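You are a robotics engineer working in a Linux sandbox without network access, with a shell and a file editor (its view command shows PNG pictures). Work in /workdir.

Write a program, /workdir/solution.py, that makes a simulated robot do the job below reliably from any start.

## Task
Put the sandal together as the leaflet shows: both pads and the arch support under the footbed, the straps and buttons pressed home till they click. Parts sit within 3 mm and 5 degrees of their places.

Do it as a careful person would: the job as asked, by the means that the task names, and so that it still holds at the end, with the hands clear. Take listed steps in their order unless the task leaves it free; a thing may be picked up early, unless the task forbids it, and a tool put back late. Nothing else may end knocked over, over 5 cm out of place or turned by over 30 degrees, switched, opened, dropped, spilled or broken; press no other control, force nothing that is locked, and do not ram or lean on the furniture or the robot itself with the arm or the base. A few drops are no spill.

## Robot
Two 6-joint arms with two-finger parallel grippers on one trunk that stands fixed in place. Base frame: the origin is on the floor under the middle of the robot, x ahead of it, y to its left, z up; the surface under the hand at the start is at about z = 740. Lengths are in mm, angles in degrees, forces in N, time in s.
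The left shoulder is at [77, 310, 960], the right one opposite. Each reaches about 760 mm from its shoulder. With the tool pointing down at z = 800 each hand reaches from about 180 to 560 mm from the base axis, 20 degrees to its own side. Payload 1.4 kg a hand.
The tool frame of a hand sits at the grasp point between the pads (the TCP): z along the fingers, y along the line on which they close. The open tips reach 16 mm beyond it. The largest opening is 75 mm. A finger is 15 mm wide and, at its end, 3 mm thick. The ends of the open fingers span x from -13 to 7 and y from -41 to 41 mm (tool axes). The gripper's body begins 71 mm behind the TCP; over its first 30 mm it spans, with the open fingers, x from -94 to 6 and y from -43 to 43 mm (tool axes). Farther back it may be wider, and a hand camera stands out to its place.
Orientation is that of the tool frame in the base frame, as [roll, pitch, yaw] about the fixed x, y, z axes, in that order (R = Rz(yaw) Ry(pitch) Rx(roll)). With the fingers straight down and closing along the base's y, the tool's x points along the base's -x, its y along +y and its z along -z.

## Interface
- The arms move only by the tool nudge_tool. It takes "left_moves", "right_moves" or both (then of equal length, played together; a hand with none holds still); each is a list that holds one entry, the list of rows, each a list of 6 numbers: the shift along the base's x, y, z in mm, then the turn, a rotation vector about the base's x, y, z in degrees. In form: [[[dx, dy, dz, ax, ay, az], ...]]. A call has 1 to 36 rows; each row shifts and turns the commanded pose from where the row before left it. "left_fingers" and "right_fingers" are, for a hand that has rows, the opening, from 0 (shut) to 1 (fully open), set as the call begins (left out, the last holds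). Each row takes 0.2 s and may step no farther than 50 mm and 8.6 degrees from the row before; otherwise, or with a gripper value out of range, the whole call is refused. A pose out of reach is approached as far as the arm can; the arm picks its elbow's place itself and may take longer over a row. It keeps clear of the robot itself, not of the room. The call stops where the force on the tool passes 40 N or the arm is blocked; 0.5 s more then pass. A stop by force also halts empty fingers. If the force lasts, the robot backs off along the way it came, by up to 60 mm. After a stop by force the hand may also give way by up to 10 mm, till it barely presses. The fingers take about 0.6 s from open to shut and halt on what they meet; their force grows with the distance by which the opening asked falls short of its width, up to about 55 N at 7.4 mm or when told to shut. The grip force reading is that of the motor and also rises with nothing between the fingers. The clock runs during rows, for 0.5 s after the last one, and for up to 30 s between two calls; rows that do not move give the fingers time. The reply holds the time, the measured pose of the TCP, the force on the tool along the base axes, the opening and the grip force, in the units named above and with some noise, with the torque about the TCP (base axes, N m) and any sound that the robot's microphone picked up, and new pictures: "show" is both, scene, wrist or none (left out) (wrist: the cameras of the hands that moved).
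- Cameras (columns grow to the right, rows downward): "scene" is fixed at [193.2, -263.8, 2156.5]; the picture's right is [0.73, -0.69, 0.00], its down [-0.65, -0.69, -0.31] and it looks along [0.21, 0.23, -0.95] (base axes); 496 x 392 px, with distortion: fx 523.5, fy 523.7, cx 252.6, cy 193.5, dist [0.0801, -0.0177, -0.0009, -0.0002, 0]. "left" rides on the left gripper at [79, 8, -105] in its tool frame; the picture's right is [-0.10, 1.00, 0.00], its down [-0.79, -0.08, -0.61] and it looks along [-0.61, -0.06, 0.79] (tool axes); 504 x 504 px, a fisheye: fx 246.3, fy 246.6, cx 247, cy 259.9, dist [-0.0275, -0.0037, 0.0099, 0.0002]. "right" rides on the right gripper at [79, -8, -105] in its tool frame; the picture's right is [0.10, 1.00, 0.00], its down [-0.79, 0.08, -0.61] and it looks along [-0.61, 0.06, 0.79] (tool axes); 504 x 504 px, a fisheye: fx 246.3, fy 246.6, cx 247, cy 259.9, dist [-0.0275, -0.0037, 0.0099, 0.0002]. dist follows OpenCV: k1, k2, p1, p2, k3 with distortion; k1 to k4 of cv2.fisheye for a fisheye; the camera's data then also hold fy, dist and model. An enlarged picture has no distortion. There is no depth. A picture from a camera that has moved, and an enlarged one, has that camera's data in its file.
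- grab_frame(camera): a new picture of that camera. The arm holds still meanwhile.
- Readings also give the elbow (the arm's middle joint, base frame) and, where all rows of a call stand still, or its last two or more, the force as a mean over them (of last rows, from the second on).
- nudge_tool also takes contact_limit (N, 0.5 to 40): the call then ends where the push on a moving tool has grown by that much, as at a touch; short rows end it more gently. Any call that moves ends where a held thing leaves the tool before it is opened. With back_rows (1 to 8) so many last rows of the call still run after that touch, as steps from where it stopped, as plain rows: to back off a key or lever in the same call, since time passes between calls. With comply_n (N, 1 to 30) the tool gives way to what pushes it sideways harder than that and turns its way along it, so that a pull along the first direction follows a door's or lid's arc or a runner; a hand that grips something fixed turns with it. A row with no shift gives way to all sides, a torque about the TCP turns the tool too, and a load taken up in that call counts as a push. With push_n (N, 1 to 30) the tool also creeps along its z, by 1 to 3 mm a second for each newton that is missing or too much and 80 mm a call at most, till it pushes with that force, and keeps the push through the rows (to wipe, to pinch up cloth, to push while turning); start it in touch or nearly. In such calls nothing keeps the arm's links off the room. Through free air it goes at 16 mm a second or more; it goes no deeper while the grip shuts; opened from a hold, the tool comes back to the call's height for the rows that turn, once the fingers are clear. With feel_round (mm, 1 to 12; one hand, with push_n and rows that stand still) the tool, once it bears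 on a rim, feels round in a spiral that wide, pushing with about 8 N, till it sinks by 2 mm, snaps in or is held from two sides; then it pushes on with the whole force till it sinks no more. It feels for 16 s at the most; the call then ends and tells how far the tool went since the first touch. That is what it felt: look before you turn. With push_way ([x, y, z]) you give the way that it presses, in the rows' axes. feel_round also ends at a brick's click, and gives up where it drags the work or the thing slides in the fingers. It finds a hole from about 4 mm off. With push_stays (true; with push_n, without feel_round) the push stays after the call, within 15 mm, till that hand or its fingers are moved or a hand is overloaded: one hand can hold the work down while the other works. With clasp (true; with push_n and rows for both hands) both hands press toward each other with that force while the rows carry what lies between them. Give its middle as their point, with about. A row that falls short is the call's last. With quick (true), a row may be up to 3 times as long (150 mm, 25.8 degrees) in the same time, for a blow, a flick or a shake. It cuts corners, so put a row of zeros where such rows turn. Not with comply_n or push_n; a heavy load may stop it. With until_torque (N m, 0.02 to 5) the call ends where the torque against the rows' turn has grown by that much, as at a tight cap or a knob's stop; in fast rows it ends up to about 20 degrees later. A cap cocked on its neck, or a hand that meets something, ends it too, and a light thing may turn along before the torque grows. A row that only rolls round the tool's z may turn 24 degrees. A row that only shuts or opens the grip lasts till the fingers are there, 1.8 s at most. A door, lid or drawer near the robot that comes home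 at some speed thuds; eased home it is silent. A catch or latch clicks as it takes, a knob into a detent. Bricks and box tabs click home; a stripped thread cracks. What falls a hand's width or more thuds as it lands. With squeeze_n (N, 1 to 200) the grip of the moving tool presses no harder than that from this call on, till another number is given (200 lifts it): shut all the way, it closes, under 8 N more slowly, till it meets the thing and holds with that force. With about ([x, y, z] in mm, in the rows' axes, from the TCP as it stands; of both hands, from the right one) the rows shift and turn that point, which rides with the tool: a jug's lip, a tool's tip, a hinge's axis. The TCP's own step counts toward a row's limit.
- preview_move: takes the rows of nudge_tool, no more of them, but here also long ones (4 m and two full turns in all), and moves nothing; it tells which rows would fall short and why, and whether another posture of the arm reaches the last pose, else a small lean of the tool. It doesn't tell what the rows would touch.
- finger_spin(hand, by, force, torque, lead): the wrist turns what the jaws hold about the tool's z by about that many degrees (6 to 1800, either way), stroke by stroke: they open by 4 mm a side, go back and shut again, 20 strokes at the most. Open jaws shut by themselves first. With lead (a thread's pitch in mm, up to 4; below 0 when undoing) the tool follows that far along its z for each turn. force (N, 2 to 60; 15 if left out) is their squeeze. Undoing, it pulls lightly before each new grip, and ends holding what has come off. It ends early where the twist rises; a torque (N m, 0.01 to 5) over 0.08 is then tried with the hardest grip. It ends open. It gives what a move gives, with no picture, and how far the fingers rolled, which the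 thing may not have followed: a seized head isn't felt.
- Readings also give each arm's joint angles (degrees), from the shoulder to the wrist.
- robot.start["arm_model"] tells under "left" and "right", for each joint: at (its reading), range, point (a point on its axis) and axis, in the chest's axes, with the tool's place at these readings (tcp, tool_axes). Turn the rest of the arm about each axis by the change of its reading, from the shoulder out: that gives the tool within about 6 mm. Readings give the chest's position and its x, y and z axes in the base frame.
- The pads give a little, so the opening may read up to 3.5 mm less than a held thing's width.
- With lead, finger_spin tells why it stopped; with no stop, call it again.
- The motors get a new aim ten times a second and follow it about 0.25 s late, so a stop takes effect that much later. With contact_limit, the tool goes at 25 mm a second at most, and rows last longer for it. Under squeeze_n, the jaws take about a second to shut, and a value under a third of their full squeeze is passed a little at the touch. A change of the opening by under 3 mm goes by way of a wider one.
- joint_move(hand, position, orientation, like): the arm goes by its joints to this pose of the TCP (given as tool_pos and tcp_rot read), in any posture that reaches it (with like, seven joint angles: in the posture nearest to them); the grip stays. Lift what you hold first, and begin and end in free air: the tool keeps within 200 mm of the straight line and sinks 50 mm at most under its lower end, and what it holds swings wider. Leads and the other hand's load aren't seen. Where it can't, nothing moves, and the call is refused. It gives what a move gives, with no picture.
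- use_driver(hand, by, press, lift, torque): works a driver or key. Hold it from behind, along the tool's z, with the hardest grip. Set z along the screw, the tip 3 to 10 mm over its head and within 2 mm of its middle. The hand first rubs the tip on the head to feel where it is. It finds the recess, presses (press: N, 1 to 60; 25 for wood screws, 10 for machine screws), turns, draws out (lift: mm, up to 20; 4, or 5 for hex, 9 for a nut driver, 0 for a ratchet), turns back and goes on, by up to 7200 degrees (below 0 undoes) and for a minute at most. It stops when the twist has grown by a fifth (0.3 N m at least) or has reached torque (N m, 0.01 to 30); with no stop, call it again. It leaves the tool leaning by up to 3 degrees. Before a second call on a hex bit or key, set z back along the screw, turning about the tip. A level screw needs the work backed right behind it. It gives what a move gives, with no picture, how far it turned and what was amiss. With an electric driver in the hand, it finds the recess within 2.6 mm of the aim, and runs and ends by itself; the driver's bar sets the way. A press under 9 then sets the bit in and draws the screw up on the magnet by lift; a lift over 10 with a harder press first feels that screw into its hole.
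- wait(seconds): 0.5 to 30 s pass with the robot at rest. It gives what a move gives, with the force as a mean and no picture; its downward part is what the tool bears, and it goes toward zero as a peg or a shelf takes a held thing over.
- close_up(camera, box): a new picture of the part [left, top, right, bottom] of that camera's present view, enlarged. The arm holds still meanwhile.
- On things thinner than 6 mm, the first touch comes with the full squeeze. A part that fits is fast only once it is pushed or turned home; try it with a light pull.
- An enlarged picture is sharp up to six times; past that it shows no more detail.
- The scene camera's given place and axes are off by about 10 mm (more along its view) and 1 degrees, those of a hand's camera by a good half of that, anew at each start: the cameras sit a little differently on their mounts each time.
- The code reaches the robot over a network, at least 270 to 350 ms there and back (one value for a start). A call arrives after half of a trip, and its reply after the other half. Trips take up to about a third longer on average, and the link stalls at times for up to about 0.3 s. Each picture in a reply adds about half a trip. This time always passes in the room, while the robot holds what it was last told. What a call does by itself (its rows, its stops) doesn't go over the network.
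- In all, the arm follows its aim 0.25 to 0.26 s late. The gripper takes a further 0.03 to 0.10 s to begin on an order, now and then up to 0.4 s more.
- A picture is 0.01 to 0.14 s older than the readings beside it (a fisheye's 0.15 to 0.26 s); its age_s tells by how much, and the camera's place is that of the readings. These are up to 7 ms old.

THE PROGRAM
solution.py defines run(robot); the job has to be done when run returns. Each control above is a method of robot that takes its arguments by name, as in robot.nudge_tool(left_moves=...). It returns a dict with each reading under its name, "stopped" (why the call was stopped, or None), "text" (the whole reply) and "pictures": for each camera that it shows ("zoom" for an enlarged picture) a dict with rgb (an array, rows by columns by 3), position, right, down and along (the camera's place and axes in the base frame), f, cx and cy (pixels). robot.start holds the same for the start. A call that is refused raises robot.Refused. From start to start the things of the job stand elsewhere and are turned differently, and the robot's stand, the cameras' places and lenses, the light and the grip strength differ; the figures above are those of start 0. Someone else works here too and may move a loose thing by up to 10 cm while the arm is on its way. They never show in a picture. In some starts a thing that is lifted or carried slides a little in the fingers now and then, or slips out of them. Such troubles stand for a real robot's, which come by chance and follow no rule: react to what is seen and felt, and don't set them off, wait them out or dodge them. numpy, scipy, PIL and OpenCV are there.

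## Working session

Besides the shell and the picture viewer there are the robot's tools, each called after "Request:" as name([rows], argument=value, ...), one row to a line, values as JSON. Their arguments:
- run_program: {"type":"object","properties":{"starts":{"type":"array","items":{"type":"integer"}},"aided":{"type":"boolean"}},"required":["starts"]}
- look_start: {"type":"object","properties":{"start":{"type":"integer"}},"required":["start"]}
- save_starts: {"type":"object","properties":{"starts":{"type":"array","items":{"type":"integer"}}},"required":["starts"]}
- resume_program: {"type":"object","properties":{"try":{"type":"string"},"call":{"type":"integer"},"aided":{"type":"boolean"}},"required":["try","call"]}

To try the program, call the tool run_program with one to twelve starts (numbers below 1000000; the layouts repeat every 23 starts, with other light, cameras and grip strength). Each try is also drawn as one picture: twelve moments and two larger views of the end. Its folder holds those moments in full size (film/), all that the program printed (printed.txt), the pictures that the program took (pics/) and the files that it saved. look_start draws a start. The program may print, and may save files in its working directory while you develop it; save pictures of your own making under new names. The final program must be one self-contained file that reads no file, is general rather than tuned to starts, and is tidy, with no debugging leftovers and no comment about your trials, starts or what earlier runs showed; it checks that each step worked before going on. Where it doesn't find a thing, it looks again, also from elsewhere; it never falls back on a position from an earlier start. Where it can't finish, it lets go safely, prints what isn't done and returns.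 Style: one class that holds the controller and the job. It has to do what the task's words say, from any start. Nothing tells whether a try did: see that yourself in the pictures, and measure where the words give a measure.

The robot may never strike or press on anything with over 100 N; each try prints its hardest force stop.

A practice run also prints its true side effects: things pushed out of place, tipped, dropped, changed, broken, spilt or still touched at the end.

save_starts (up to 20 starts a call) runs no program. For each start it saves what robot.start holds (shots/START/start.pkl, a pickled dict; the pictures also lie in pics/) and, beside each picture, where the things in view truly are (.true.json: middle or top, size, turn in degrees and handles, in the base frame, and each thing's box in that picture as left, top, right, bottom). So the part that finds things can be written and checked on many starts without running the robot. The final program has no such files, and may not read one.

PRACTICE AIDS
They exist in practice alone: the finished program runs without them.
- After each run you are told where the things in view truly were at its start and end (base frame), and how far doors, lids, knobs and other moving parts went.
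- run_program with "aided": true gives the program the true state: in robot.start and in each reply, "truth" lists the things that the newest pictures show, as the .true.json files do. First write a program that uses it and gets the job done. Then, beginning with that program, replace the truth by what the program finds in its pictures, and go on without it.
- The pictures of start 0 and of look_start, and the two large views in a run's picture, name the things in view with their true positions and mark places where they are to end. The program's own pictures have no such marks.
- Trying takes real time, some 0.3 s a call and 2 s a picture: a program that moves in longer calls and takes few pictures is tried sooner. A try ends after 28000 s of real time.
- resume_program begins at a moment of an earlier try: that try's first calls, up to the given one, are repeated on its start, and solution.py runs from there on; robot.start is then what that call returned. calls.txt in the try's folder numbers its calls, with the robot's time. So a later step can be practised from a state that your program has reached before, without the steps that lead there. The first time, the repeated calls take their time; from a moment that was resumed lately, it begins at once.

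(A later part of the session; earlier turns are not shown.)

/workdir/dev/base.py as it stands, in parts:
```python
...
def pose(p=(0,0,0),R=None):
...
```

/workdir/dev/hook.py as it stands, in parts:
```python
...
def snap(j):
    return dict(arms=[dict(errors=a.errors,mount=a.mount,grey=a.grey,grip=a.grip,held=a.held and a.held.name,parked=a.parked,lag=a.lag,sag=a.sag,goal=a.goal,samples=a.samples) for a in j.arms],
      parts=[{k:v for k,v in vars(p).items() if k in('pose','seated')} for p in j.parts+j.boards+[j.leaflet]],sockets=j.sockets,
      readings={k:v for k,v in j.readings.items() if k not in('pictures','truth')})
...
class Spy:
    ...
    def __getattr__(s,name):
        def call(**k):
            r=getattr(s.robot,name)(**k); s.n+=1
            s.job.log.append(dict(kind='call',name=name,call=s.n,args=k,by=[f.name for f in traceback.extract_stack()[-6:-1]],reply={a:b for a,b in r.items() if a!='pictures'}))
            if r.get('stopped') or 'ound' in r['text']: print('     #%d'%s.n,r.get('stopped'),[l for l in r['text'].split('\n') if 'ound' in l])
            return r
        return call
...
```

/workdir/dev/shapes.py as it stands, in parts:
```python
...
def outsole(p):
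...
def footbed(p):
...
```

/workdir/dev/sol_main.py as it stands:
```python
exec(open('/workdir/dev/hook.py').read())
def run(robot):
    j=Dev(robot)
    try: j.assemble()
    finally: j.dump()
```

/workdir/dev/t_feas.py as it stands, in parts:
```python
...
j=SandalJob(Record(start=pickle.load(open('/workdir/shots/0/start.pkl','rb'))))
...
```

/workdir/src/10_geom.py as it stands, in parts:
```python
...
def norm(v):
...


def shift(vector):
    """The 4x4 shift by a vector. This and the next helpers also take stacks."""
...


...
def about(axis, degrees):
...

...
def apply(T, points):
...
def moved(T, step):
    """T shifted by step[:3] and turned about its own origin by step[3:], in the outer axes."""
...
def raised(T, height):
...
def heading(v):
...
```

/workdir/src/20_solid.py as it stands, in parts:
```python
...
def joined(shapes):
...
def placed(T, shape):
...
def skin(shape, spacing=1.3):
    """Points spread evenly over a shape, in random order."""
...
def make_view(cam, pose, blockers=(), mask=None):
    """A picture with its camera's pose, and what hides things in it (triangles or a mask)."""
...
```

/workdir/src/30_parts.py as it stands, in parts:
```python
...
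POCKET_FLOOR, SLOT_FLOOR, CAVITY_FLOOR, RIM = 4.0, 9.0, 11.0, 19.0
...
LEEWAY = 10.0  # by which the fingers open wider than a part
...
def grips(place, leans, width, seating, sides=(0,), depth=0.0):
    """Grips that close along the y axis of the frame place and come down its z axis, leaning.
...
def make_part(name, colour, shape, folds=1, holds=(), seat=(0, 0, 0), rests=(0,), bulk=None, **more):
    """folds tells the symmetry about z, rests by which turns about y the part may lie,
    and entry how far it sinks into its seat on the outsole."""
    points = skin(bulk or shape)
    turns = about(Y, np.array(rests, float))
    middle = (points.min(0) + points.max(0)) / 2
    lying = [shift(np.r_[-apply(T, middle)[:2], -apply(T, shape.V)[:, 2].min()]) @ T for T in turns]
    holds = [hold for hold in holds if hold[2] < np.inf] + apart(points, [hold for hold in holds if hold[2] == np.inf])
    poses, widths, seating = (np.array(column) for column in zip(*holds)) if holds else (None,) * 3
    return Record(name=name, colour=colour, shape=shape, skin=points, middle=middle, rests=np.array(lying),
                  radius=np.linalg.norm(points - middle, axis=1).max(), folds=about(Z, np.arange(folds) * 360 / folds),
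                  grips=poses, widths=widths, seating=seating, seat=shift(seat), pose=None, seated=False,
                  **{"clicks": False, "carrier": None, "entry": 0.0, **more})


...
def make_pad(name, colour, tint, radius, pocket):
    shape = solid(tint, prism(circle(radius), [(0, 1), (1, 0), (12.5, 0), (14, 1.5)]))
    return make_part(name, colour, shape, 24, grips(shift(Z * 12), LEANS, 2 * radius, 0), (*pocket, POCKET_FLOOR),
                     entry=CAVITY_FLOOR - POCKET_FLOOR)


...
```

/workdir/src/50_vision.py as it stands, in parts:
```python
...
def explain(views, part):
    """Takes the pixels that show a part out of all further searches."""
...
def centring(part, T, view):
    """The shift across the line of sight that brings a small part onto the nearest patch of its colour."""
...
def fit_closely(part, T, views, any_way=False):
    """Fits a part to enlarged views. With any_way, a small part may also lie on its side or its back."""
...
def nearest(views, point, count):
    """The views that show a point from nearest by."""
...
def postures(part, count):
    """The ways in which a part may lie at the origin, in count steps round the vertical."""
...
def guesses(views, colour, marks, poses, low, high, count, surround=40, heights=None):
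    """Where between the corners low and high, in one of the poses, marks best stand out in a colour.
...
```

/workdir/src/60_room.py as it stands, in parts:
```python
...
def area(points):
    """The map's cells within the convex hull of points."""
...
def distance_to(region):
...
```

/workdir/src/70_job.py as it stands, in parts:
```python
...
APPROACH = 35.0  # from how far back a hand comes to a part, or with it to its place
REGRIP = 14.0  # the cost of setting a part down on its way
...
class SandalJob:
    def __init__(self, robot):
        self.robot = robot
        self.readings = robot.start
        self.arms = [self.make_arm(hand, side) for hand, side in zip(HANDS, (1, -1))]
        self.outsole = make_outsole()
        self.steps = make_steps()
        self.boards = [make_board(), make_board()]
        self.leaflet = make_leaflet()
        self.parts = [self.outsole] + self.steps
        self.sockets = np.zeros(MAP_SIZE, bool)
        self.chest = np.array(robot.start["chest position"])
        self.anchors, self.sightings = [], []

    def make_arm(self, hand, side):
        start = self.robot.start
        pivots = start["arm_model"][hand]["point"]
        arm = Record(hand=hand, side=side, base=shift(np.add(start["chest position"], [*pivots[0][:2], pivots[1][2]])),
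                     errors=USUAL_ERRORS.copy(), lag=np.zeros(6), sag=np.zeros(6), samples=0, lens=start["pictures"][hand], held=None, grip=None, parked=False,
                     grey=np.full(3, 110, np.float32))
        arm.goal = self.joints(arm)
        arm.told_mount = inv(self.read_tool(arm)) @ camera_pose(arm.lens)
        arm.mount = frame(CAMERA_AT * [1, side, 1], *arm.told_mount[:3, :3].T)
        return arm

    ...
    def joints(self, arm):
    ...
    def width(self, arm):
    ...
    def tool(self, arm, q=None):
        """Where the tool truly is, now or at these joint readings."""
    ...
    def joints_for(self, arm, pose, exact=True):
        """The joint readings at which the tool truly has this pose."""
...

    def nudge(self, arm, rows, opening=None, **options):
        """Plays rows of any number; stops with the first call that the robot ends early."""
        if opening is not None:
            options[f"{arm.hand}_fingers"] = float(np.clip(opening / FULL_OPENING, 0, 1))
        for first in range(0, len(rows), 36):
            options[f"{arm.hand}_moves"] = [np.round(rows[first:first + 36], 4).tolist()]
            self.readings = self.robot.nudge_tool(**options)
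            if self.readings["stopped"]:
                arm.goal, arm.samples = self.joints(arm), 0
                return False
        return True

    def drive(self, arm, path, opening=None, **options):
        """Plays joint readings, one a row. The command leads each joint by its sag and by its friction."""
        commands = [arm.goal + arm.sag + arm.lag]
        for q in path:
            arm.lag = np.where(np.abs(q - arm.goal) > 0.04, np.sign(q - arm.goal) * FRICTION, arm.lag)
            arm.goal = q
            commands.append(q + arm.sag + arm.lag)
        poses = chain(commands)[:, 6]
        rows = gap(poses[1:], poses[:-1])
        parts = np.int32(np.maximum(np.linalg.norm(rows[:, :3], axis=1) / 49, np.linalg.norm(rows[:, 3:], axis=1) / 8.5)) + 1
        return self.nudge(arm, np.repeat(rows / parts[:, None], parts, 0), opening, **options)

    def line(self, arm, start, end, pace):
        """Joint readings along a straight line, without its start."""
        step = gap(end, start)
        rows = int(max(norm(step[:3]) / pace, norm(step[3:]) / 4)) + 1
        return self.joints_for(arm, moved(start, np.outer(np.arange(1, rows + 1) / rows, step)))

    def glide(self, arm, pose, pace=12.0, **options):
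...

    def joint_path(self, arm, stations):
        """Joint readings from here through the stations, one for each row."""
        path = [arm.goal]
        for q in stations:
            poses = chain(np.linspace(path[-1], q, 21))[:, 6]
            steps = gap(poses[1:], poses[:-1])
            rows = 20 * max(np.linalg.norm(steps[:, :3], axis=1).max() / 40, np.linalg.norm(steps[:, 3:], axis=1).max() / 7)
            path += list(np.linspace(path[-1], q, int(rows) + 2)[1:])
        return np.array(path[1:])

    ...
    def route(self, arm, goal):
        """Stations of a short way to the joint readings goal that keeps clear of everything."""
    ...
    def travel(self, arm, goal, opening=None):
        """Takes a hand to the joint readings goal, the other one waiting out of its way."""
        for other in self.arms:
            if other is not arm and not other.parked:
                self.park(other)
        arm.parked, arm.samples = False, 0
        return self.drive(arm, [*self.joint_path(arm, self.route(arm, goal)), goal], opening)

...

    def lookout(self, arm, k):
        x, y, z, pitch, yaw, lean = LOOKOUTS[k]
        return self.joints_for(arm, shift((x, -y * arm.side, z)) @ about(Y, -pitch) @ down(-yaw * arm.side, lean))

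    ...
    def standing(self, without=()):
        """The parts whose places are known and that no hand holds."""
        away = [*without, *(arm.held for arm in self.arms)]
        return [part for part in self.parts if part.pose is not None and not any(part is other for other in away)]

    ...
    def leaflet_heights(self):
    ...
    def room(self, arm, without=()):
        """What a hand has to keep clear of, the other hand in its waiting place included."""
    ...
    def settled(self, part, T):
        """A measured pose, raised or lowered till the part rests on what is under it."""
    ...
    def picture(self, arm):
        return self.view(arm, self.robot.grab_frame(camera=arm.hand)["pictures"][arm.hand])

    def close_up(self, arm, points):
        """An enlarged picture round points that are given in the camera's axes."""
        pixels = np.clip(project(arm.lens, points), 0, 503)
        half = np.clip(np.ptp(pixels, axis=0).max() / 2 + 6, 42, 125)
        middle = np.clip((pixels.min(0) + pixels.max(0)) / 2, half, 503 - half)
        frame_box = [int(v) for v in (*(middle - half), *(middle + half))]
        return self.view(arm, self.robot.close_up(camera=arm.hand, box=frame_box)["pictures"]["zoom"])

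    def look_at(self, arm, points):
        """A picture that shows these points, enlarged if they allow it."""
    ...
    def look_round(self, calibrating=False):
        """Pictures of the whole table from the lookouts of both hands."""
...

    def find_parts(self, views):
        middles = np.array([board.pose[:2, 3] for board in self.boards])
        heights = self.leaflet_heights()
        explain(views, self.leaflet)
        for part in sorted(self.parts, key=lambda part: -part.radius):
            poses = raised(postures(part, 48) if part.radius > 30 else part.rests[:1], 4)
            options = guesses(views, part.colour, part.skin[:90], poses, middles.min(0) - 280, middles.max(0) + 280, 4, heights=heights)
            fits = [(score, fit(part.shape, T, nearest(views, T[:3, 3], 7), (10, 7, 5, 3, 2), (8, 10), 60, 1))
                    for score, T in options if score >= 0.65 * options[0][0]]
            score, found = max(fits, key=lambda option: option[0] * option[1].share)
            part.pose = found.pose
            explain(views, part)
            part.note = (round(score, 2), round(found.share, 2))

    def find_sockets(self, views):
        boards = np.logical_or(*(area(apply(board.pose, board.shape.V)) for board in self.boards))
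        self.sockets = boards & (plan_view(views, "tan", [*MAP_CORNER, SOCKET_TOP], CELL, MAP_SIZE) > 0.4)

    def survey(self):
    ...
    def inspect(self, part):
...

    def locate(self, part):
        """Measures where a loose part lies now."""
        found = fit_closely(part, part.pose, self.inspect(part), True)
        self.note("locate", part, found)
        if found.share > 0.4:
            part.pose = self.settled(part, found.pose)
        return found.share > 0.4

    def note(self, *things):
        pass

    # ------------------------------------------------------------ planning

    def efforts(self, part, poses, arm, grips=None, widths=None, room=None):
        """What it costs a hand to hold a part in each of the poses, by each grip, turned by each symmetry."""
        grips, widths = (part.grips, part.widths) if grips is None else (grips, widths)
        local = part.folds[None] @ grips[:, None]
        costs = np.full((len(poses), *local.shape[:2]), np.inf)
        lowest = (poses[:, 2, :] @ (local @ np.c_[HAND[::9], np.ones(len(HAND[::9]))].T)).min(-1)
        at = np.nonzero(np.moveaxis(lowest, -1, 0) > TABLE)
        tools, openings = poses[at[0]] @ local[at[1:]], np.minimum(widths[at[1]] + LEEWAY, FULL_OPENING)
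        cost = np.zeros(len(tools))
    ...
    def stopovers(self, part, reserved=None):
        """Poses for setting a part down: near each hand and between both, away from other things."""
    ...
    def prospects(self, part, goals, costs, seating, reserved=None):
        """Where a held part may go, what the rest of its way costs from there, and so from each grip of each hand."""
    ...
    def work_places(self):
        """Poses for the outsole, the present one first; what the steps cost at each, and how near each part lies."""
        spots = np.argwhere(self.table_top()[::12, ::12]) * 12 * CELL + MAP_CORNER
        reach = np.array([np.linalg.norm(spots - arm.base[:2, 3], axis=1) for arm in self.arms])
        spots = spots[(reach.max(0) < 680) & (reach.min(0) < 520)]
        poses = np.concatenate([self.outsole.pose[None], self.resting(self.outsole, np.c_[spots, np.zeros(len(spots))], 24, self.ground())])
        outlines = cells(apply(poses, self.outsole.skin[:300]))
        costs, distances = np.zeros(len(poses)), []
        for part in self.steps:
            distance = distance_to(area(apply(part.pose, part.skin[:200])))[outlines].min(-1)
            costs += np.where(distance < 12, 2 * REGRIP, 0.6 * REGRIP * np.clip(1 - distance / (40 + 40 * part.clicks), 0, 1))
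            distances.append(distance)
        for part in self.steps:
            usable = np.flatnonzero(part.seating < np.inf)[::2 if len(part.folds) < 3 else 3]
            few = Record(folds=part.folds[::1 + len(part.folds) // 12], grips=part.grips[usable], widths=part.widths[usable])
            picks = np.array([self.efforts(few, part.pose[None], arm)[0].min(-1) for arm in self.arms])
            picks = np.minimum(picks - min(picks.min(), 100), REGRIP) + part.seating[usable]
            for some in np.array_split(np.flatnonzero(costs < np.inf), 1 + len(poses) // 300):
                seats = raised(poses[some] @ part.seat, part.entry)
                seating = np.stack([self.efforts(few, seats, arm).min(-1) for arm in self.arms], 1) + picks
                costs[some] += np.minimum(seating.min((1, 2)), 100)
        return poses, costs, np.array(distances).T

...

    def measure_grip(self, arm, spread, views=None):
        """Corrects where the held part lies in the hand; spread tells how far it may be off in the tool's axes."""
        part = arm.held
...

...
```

```bash
cd /workdir; cp -r src dev/src_old1; python - <<'E'
import re
p='src/70_job.py'; s=open(p).read()
def sub(a,b,n=1):
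    global s
    assert s.count(a)>=1,a
    s=s.replace(a,b) if n==0 else s.replace(a,b,n)
sub('''        self.anchors, self.sightings = [], []

''','''        self.anchors, self.sightings = [], []
        self.heard = ""

''')
sub('''errors=USUAL_ERRORS.copy(), lag=np.zeros(6), sag=np.zeros(6), samples=0, lens=start["pictures"][hand], held=None, grip=None, parked=False,
                     grey=np.full(3, 110, np.float32))''','''errors=USUAL_ERRORS.copy(), lag=np.zeros(6), sag=np.zeros(6), samples=0, parked=False,
                     held=None, grip=None, span=0.0, lens=start["pictures"][hand], grey=np.full(3, 110, np.float32))''')
a=s.index('    def nudge('); b=s.index('    def drive(')
s=s[:a]+'''    def call(self, control, **arguments):
        reply = getattr(self.robot, control)(**arguments)
        self.heard += reply.get("heard") or ""
        return reply

    def nudge(self, arm, rows, opening=None, **options):
        """Plays rows of any number. A stop or the loss of the held part is a setback."""
        if opening is not None:
            options[f"{arm.hand}_fingers"] = float(np.clip(opening / FULL_OPENING, 0, 1))
        for first in range(0, len(rows), 36):
            options[f"{arm.hand}_moves"] = [np.round(rows[first:first + 36], 4).tolist()]
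            self.readings = self.call("nudge_tool", **options)
            if arm.held and self.width(arm) < arm.span / 2:
                part, arm.held = arm.held, None
                raise RuntimeError(f"the {part.name} has slipped out of the {arm.hand} hand")
            if self.readings["stopped"]:
                raise RuntimeError(self.readings["stopped"])

    def start_afresh(self, arm):
        """Counts further moves from where the hand is, wherever its command lies."""
        arm.goal, arm.sag, arm.samples = self.joints(arm), np.zeros(6), 0

'''+s[b:]
sub('''        return self.nudge(arm, np.repeat(rows / parts[:, None], parts, 0), opening, **options)''','''        self.nudge(arm, np.repeat(rows / parts[:, None], parts, 0), opening)''')
sub('def drive(self, arm, path, opening=None, **options):','def drive(self, arm, path, opening=None):')
a=s.index('    def line('); b=s.index('    def joint_path(')
s=s[:a]+'''    def glide(self, arm, pose, pace=10.0):
        """Goes along a straight line, by pace in each row."""
        start = self.tool(arm, arm.goal)
        step = gap(pose, start)
        rows = int(max(norm(step[:3]) / pace, norm(step[3:]) / 4)) + 1
        self.drive(arm, self.joints_for(arm, moved(start, np.outer(np.arange(1, rows + 1) / rows, step))))

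    def close_in(self, arm, pose, way=-Z):
        """Comes to a pose as if moving along way, and learns how far the joints sag there.

        Every joint takes a run-up, so that its friction is known.
        """
        q = self.joints_for(arm, pose)
        run_up = np.where(self.joints_for(arm, shift(way) @ pose) < q, -RUN_UP, RUN_UP)
        self.drive(arm, [q - run_up, q - run_up / 2, q])
        arm.samples = min(arm.samples + 1, 4)
        short = (arm.goal - self.joints(arm)) / arm.samples
        arm.sag, arm.goal = arm.sag + short, arm.goal - short

    def press(self, arm, force, rows):
        """Lets the hand creep straight down for so many rows, or back, till it pushes with this force."""
        before = self.joints(arm)
        self.nudge(arm, np.zeros((rows, 6)), push_n=force, push_way=[0, 0, -1])
        arm.goal = arm.goal + self.joints(arm) - before

    def set_fingers(self, arm, opening):
        self.nudge(arm, np.zeros((3, 6)), opening)

'''+s[b:]
a=s.index('        arm.parked, arm.samples = False, 0'); b=s.index('    def lookout(')
s=s[:a]+'''        self.follow_route(arm, goal, opening)

    def follow_route(self, arm, goal, opening=None):
        arm.parked = False
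        self.start_afresh(arm)
        self.drive(arm, [*self.joint_path(arm, self.route(arm, goal)), goal], opening)

    def park(self, arm):
        self.follow_route(arm, self.lookout(arm, 0))
        arm.parked = True

'''+s[b:]
sub('''        away = [*without, *(arm.held for arm in self.arms)]
        return [part for part in self.parts if part.pose is not None and not any(part is other for other in away)]''',
'''        away = [part.name for part in (*without, *(arm.held for arm in self.arms)) if part]
        return [part for part in self.parts
                if part.pose is not None and part.name not in away and not (part.seated and self.outsole.name in away)]''')
sub('self.robot.grab_frame(camera=arm.hand)','self.call("grab_frame", camera=arm.hand)')
sub('self.robot.close_up(camera=arm.hand, box=frame_box)','self.call("close_up", camera=arm.hand, box=frame_box)')

# finding
a=s.index('    def find_parts('); b=s.index('    def find_sockets(')
s=s[:a]+'''    def find_part(self, part, views):
        """The pose in which a part best meets what is still unexplained in the views."""
        middles = np.array([board.pose[:2, 3] for board in self.boards])
        poses = raised(postures(part, 48) if part.radius > 30 else part.rests[:1], CAVITY_FLOOR if part.seated else 4)
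        options = guesses(views, part.colour, part.skin[:90], poses, middles.min(0) - 280, middles.max(0) + 280, 4,
                          heights=self.leaflet_heights())
        fits = [(score, fit(part.shape, T, nearest(views, T[:3, 3], 7), (10, 7, 5, 3, 2), (8, 10), 60, 1))
                for score, T in options if score >= 0.65 * options[0][0] or T is options[0][1]]
        score, found = max(fits, key=lambda option: option[0] * option[1].share)
        self.note("find", part, Record(score=score, share=found.share, at=found.pose[:3, 3].round()))
        return found.pose

    def find_parts(self, views):
        """Finds the outsole, by the footbed where that covers it, and then all loose parts."""
        explain(views, self.leaflet)
        mark = self.footbed if self.footbed.seated else self.outsole
        self.put(self.outsole, self.find_part(mark, views) @ inv(mark.seat))
        for part in sorted(self.parts, key=lambda part: (not part.seated, -part.radius)):
            if not part.seated and part is not self.outsole:
                part.pose = self.find_part(part, views)
            explain(views, part)

'''+s[b:]
a=s.index('    def locate('); b=s.index('    def note(')
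s=s[:a]+'''    def locate(self, part):
        """Measures where a loose part lies now, or the outsole with what is seated in it."""
        found = fit_closely(self.work() if part is self.outsole else part, part.pose, self.inspect(part), True)
        self.note("locate", part, found)
        if found.share < 0.4:
            raise RuntimeError(f"the {part.name} is not where it was seen")
        self.put(part, self.settled(part, found.pose))

    def put(self, part, pose):
        """Notes a part's pose, and so those of all that is seated in it."""
        part.pose = pose
        for other in self.steps:
            if other.seated:
                other.pose = self.outsole.pose @ other.seat

    def work(self):
        """The outsole and what shows of the parts in it, as one part."""
        shown = [part for part in self.steps[3 * self.footbed.seated:] if part.seated]
        return Record(**{**vars(self.outsole), "shape": joined([self.outsole.shape] + [placed(part.seat, part.top) for part in shown])})

'''+s[b:]
sub('''        self.boards = [make_board''','''        self.footbed = self.steps[3]
        self.boards = [make_board''')
sub("        for part in self.steps:\n            distance = distance_to","        for part in self.to_do():\n            distance = distance_to")
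sub("        for part in self.steps:\n            usable =","        for part in self.to_do():\n            usable =")
a=s.index('    def measure_grip(')
s=s[:a]+'''    def measure_grip(self, arm, views):
        """Corrects where the held part lies in the hand, and tells how far it has slid."""
        part = arm.held
        views = [make_view(view.cam, arm.mount, mask=view.mask) for view in views]
        shape = placed(inv(arm.grip), part.shape)
        found = fit(shape, np.eye(4), views, (3, 2, 1.5, 1, 0.7), (1.5, 0.4, 1.5, 1.5, 3, 1.5))
        if found.share < 0.85:
            starts = moved(np.eye(4), np.vstack([np.zeros(6), np.kron([[1], [-1]], np.diag([8, 0, 8, 0, 12, 0])[::2])]))
            fits = [fit(shape, T, views, (8, 6, 4, 3, 2, 1.5, 1, 0.7), (6, 1, 6, 8, 15, 8), 140) for T in starts]
            found = max([found] + [other for other in fits if other.share > found.share + 0.1], key=lambda other: other.share)
        self.note("grip", part, found)
        if found.share < 0.3:
            raise RuntimeError(f"the {part.name} does not lie in the hand as it should")
        arm.grip = arm.grip @ inv(found.pose)

    def pick(self, part, arm, grip, width):
        """Takes a part by a grip and lifts it."""
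        opening, way = min(width + LEEWAY, FULL_OPENING), (part.pose @ grip)[:3, 2]
        self.travel(arm, self.joints_for(arm, part.pose @ grip @ shift(-(APPROACH + 5) * Z)), opening)
        self.close_in(arm, part.pose @ grip @ shift(-APPROACH * Z), way)
        view = self.look_at(arm, apply(part.pose, part.middle + 1.4 * (part.skin[:200] - part.middle)))
        start = shift(centring(part, part.pose, view)) @ part.pose if part.radius < 30 else part.pose
        found = fit(self.work().shape if part is self.outsole else part.shape, start, [view], (6, 4, 3, 2, 1.5, 1, 0.7), (6, 6, 2, 1, 1, 3))
        self.note("pregrasp", part, found)
        if found.share < 0.35:
            raise RuntimeError(f"the {part.name} is not where it was seen")
        for _ in range(2):
            self.close_in(arm, found.pose @ grip @ shift(-18 * Z), way)
        self.glide(arm, found.pose @ grip, 3.5)
        arm.grip = inv(found.pose) @ self.tool(arm)
        self.set_fingers(arm, 0)
        self.note("closed", part, Record(off=gap(arm.grip, grip).round(1)))
        if abs(self.width(arm) - width + 1) > min(6, width / 2):
            self.withdraw(arm, max(opening, self.width(arm) + LEEWAY))
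            raise RuntimeError(f"the fingers have missed the {part.name}")
        arm.held, arm.span = part, self.width(arm)
        arm.grip = arm.grip @ shift(Y * (inv(arm.grip) @ grip)[1, 3])
        self.glide(arm, raised(self.tool(arm), APPROACH))
        self.measure_grip(arm, [self.look_at(arm, apply(self.held_pose(arm), part.skin[:200]))])

    def held_pose(self, arm):
        return self.tool(arm) @ inv(arm.grip)

    def withdraw(self, arm, opening):
        arm.held = None
        self.set_fingers(arm, opening)
        self.glide(arm, self.tool(arm) @ shift(-APPROACH * Z), 7)

    def let_go(self, arm):
        self.press(arm, 2, 4)
        self.note("eased", arm.held, Record(pose=arm.held.pose))
        self.withdraw(arm, self.width(arm) + LEEWAY)

    def set_down(self, arm, pose):
        part = arm.held
        self.travel(arm, self.joints_for(arm, raised(pose, 28) @ arm.grip))
        self.close_in(arm, raised(pose, 20) @ arm.grip)
        self.measure_grip(arm, [self.look_at(arm, apply(self.held_pose(arm), part.skin[:200]))])
        self.close_in(arm, raised(pose, 10) @ arm.grip)
        self.press(arm, 6, 9)
        self.note("down", part, Record(pose=pose))
        self.put(part, self.settled(part, self.held_pose(arm)))
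        self.let_go(arm)

    def aim(self, arm, work, reaches):
        """Looks at the held part and its seat together; gives the outsole's pose as this hand sees it."""
        part, views = arm.held, [self.picture(arm)]
        if part is not self.footbed:
            points = 1.3 * (part.skin[:200] - part.middle) + part.middle
            points = np.vstack([apply(self.held_pose(arm), points), apply(work @ part.seat, points)])
            views.append(self.close_up(arm, apply(inv(views[0].pose), points)))
        self.measure_grip(arm, views)
        for view in views:
            view.blockers = [apply(inv(view.pose) @ self.held_pose(arm), part.shape.V)[part.shape.triangles]]
        found = fit(self.work().shape, work, views, reaches, (6, 6, 3, 1, 1, 3), 400)
        self.note("aim", part, found)
        if found.share < 0.35:
            raise RuntimeError("the outsole is not where it was seen")
        return found.pose

    def hover(self, arm, pose, tolerance):
        """Brings the held part to a pose, again and again till the joints happen to stop near enough."""
        feet = arm.held.skin[arm.held.skin[:, 2] < 3][:60]
        for count in range(12):
            self.close_in(arm, pose @ arm.grip)
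            off = apply(self.held_pose(arm), feet) - apply(pose, feet)
            if np.linalg.norm(off[:, :2], axis=1).max() < tolerance * (1 + count / 6) and abs(off[:, 2].mean()) < 2.5:
                return

    def seat(self, arm, fold):
        """Puts the held part into its place on the outsole, and presses it home."""
        part, work = arm.held, self.outsole.pose

        def over(height):
            return raised(work @ part.seat @ fold, part.entry + height)

        self.travel(arm, self.joints_for(arm, over(26) @ arm.grip))
        self.close_in(arm, over(18) @ arm.grip)
        if part is not self.footbed:
            work = self.aim(arm, work, (8, 6, 4, 3, 2, 1.5, 1, 0.7))
        for _ in range(4):
            self.close_in(arm, over(6) @ arm.grip)
            work = self.aim(arm, work, (6, 4, 3, 2, 1.5, 1, 0.7))
            self.hover(arm, over(4), part.tolerance)
            self.note("ready", part, Record(pose=over(-part.entry)))
            self.heard = ""
            self.press(arm, 8, 7)
            self.note("touch", part, Record(pose=over(-part.entry)))
            home = (inv(over(0)) @ self.held_pose(arm))[2, 3] < -part.entry / 2 - (not part.clicks)
            for force in (25, 32) if home and part.clicks else ():
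                self.press(arm, force, 6)
                self.note("pushed", part, Record(pose=over(-part.entry)))
                home = "snap" in self.heard
                if home:
                    break
            if home:
                part.seated = True
                self.put(self.outsole, shift([*work[:2, 3], self.outsole.pose[2, 3]]) @ about(Z, heading(work[:3, 0])))
                self.let_go(arm)
                return self.check(part, work, [self.look_at(arm, apply(work @ part.seat, part.middle + 1.5 * (part.skin[:200] - part.middle)))])
            self.press(arm, 2, 4)
            self.glide(arm, raised(self.tool(arm), (over(12) @ arm.grip - self.tool(arm))[2, 3]), 5)
        raise RuntimeError(f"the {part.name} does not go into its place")

    def misfit(self, part, work, views):
        """How far a seated part shows from its place, at the most."""
        part.seated = False
        for view in views:
            view.blockers = [apply(inv(view.pose) @ work @ part.seat, part.top.V)[part.top.triangles]]
        work = fit(self.work().shape, work, views, (4, 3, 2, 1.5, 1, 0.7), (3, 3, 3, 1, 1, 2), 400, 2)
        for view in views:
            view.blockers = []
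        part.seated = True
        found = fit(part.top, work.pose @ part.seat, views, (4, 3, 2, 1.5, 1, 0.7), (3, 3, 2, 3, 3, 3), 240, 0.01, work.drift)
        off = np.linalg.norm(apply(found.pose, part.top.V) - apply(work.pose @ part.seat, part.top.V), axis=1).max()
        self.note("check", part, Record(off=off, step=gap(found.pose, work.pose @ part.seat).round(1), share=found.share, work=work.share))
        return off if found.share > 0.35 else np.inf

    def check(self, part, work, views):
        """Makes sure that a part sits in its place; where the views leave a doubt, it looks from elsewhere."""
        limit = 6 if part.clicks else 3
        if self.misfit(part, work, views) > limit and self.misfit(part, work, self.inspect(part)) > limit:
            part.seated = False
            raise RuntimeError(f"the {part.name} does not sit in its place")

    def carry(self, arm, plan, seating):
        """Chooses among the places of a plan for the held part; gives that place's number and a symmetry."""
        part = arm.held
        efforts = self.efforts(part, plan.places, arm, arm.grip[None], np.array([arm.span]), self.room(arm))[:, 0] + plan.rest[:, None]
        efforts[:plan.goals] += seating
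        place, fold = np.unravel_index(efforts.argmin(), efforts.shape)
        self.note("place", part, Record(place=place, goals=plan.goals, cost=efforts.min()))
        return place, part.folds[fold]

    def bring(self, part, goals=None, costs=None, reserved=None):
        """Takes a part to one of the goals, or else into its seat. Where the grip has to change, it is set down on the way."""
        seating = part.seating if goals is None else np.zeros(len(part.grips))
        to_seat = goals is None
        if to_seat:
            goals, costs = raised(self.outsole.pose @ part.seat, part.entry)[None], np.zeros(1)
        for _ in range(5):
            self.locate(part)
            plan = self.prospects(part, goals, costs, seating, reserved)
            hand, k, fold = np.unravel_index(plan.picks.argmin(), plan.picks.shape)
            self.note("plan", part, Record(hand=hand, k=k, cost=plan.picks.min()))
            if plan.picks.min() == np.inf:
                raise RuntimeError(f"no hand reaches the {part.name}")
            arm = self.arms[hand]
            self.pick(part, arm, part.folds[fold] @ part.grips[k], part.widths[k])
            place, fold = self.carry(arm, plan, seating[k])
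            if place < plan.goals and to_seat:
                return self.seat(arm, fold)
            self.set_down(arm, plan.places[place] @ fold)
            if place < plan.goals:
                return None
        raise RuntimeError(f"the {part.name} does not get any nearer to its place")

    def to_do(self):
        return [part for part in self.steps if not part.seated]

    def place_outsole(self):
        """Brings the outsole to where the hands can work on it, clearing that place first."""
        for _ in range(6):
            poses, costs, distances = self.work_places()
            best = costs.argmin()
            self.note("work", self.outsole, Record(pose=poses[best], cost=costs[best], stay=costs[0]))
            if costs[0] < costs[best] + REGRIP:
                break
            if distances[best].min() < 12:
                reserved = distance_to(area(apply(poses[best], self.outsole.skin))) < 60
                part = self.to_do()[distances[best].argmin()]
                goals = self.stopovers(part, reserved)
                self.bring(part, goals, np.zeros(len(goals)), reserved)
            else:
                free = np.argsort(np.where(distances.min(1) < 12, np.inf, costs))[:60]
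                self.bring(self.outsole, poses[free], costs[free])
                break
        self.locate(self.outsole)

    def put_aside(self, arm):
        """Sets the held part down well away from the outsole, in case that has been moved."""
        part = arm.held
        places = self.stopovers(part, distance_to(area(apply(self.outsole.pose, self.outsole.skin))) < 60)
        place, fold = self.carry(arm, Record(places=places, rest=np.zeros(len(places)), goals=0), 0)
        self.set_down(arm, places[place] @ fold)

    def recover(self):
        """Frees the hands after a setback and looks for all parts anew."""
        for arm in self.arms:
            if not arm.parked:
                self.start_afresh(arm)
                self.glide(arm, raised(self.tool(arm), 20))
            if arm.held:
                self.put_aside(arm)
        self.find_parts(self.look_round())

    def assemble(self):
        self.survey()
        self.note("survey", self.outsole, Record())
        for attempt in range(4):
            try:
                if attempt:
                    self.recover()
                self.place_outsole()
                for part in self.to_do():
                    self.bring(part)
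                break
            except RuntimeError as setback:
                print(f"Setback: {setback}.")
        for arm in self.arms:
            self.park(arm)
'''
open(p,'w').write(s)

p='src/30_parts.py'; s=open(p).read()
sub('''    return Record(name=name, colour=colour, shape=shape, skin=points,''','''    sunk = np.clip(min(seat[2] + more.get("entry", 0), RIM) - seat[2], 0, None)
    top = Record(**{**vars(shape), "V": np.maximum(shape.V, [-np.inf, -np.inf, sunk]),
                    "sign": shape.sign * (shape.V[shape.edges, 2].max(1) >= sunk)})
    return Record(name=name, colour=colour, shape=shape, top=top, skin=points,''')
sub('"entry": 0.0, **more','"entry": 0.0, "tolerance": 1.0, **more')
sub("entry=CAVITY_FLOOR - POCKET_FLOOR)","entry=CAVITY_FLOOR - POCKET_FLOOR, tolerance=0.6)",0)
open(p,'w').write(s)

p='dev/hook.py'; s=open(p).read()
sub("""if r.get('stopped') or 'ound' in r['text']: print('     #%d'%s.n,r.get('stopped'),[l for l in r['text'].split('\\n') if 'ound' in l])""","""if r.get('stopped') or r.get('heard'): print('     #%d'%s.n,r.get('stopped') or '',r.get('heard') or '')""")
sub("samples=a.samples)","samples=a.samples,span=a.span)")
open(p,'w').write(s)
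E
cp dev/sol_main.py solution.py; python - <<'E'
exec(open('/workdir/dev/t_feas.py').read().split("if __name__")[0])
print([ (p.name,p.radius.round()) for p in j.parts])
E
```

```text
[('outsole', np.float64(132.0)), ('heel pad', np.float64(18.0)), ('arch support', np.float64(34.0)), ('ball pad', np.float64(22.0)), ('footbed', np.float64(127.0)), ('toe strap', np.float64(58.0)), ('middle strap', np.float64(64.0)), ('instep strap', np.float64(58.0)), ('button of the middle strap', np.float64(12.0)), ('button of the instep strap', np.float64(12.0))]
```

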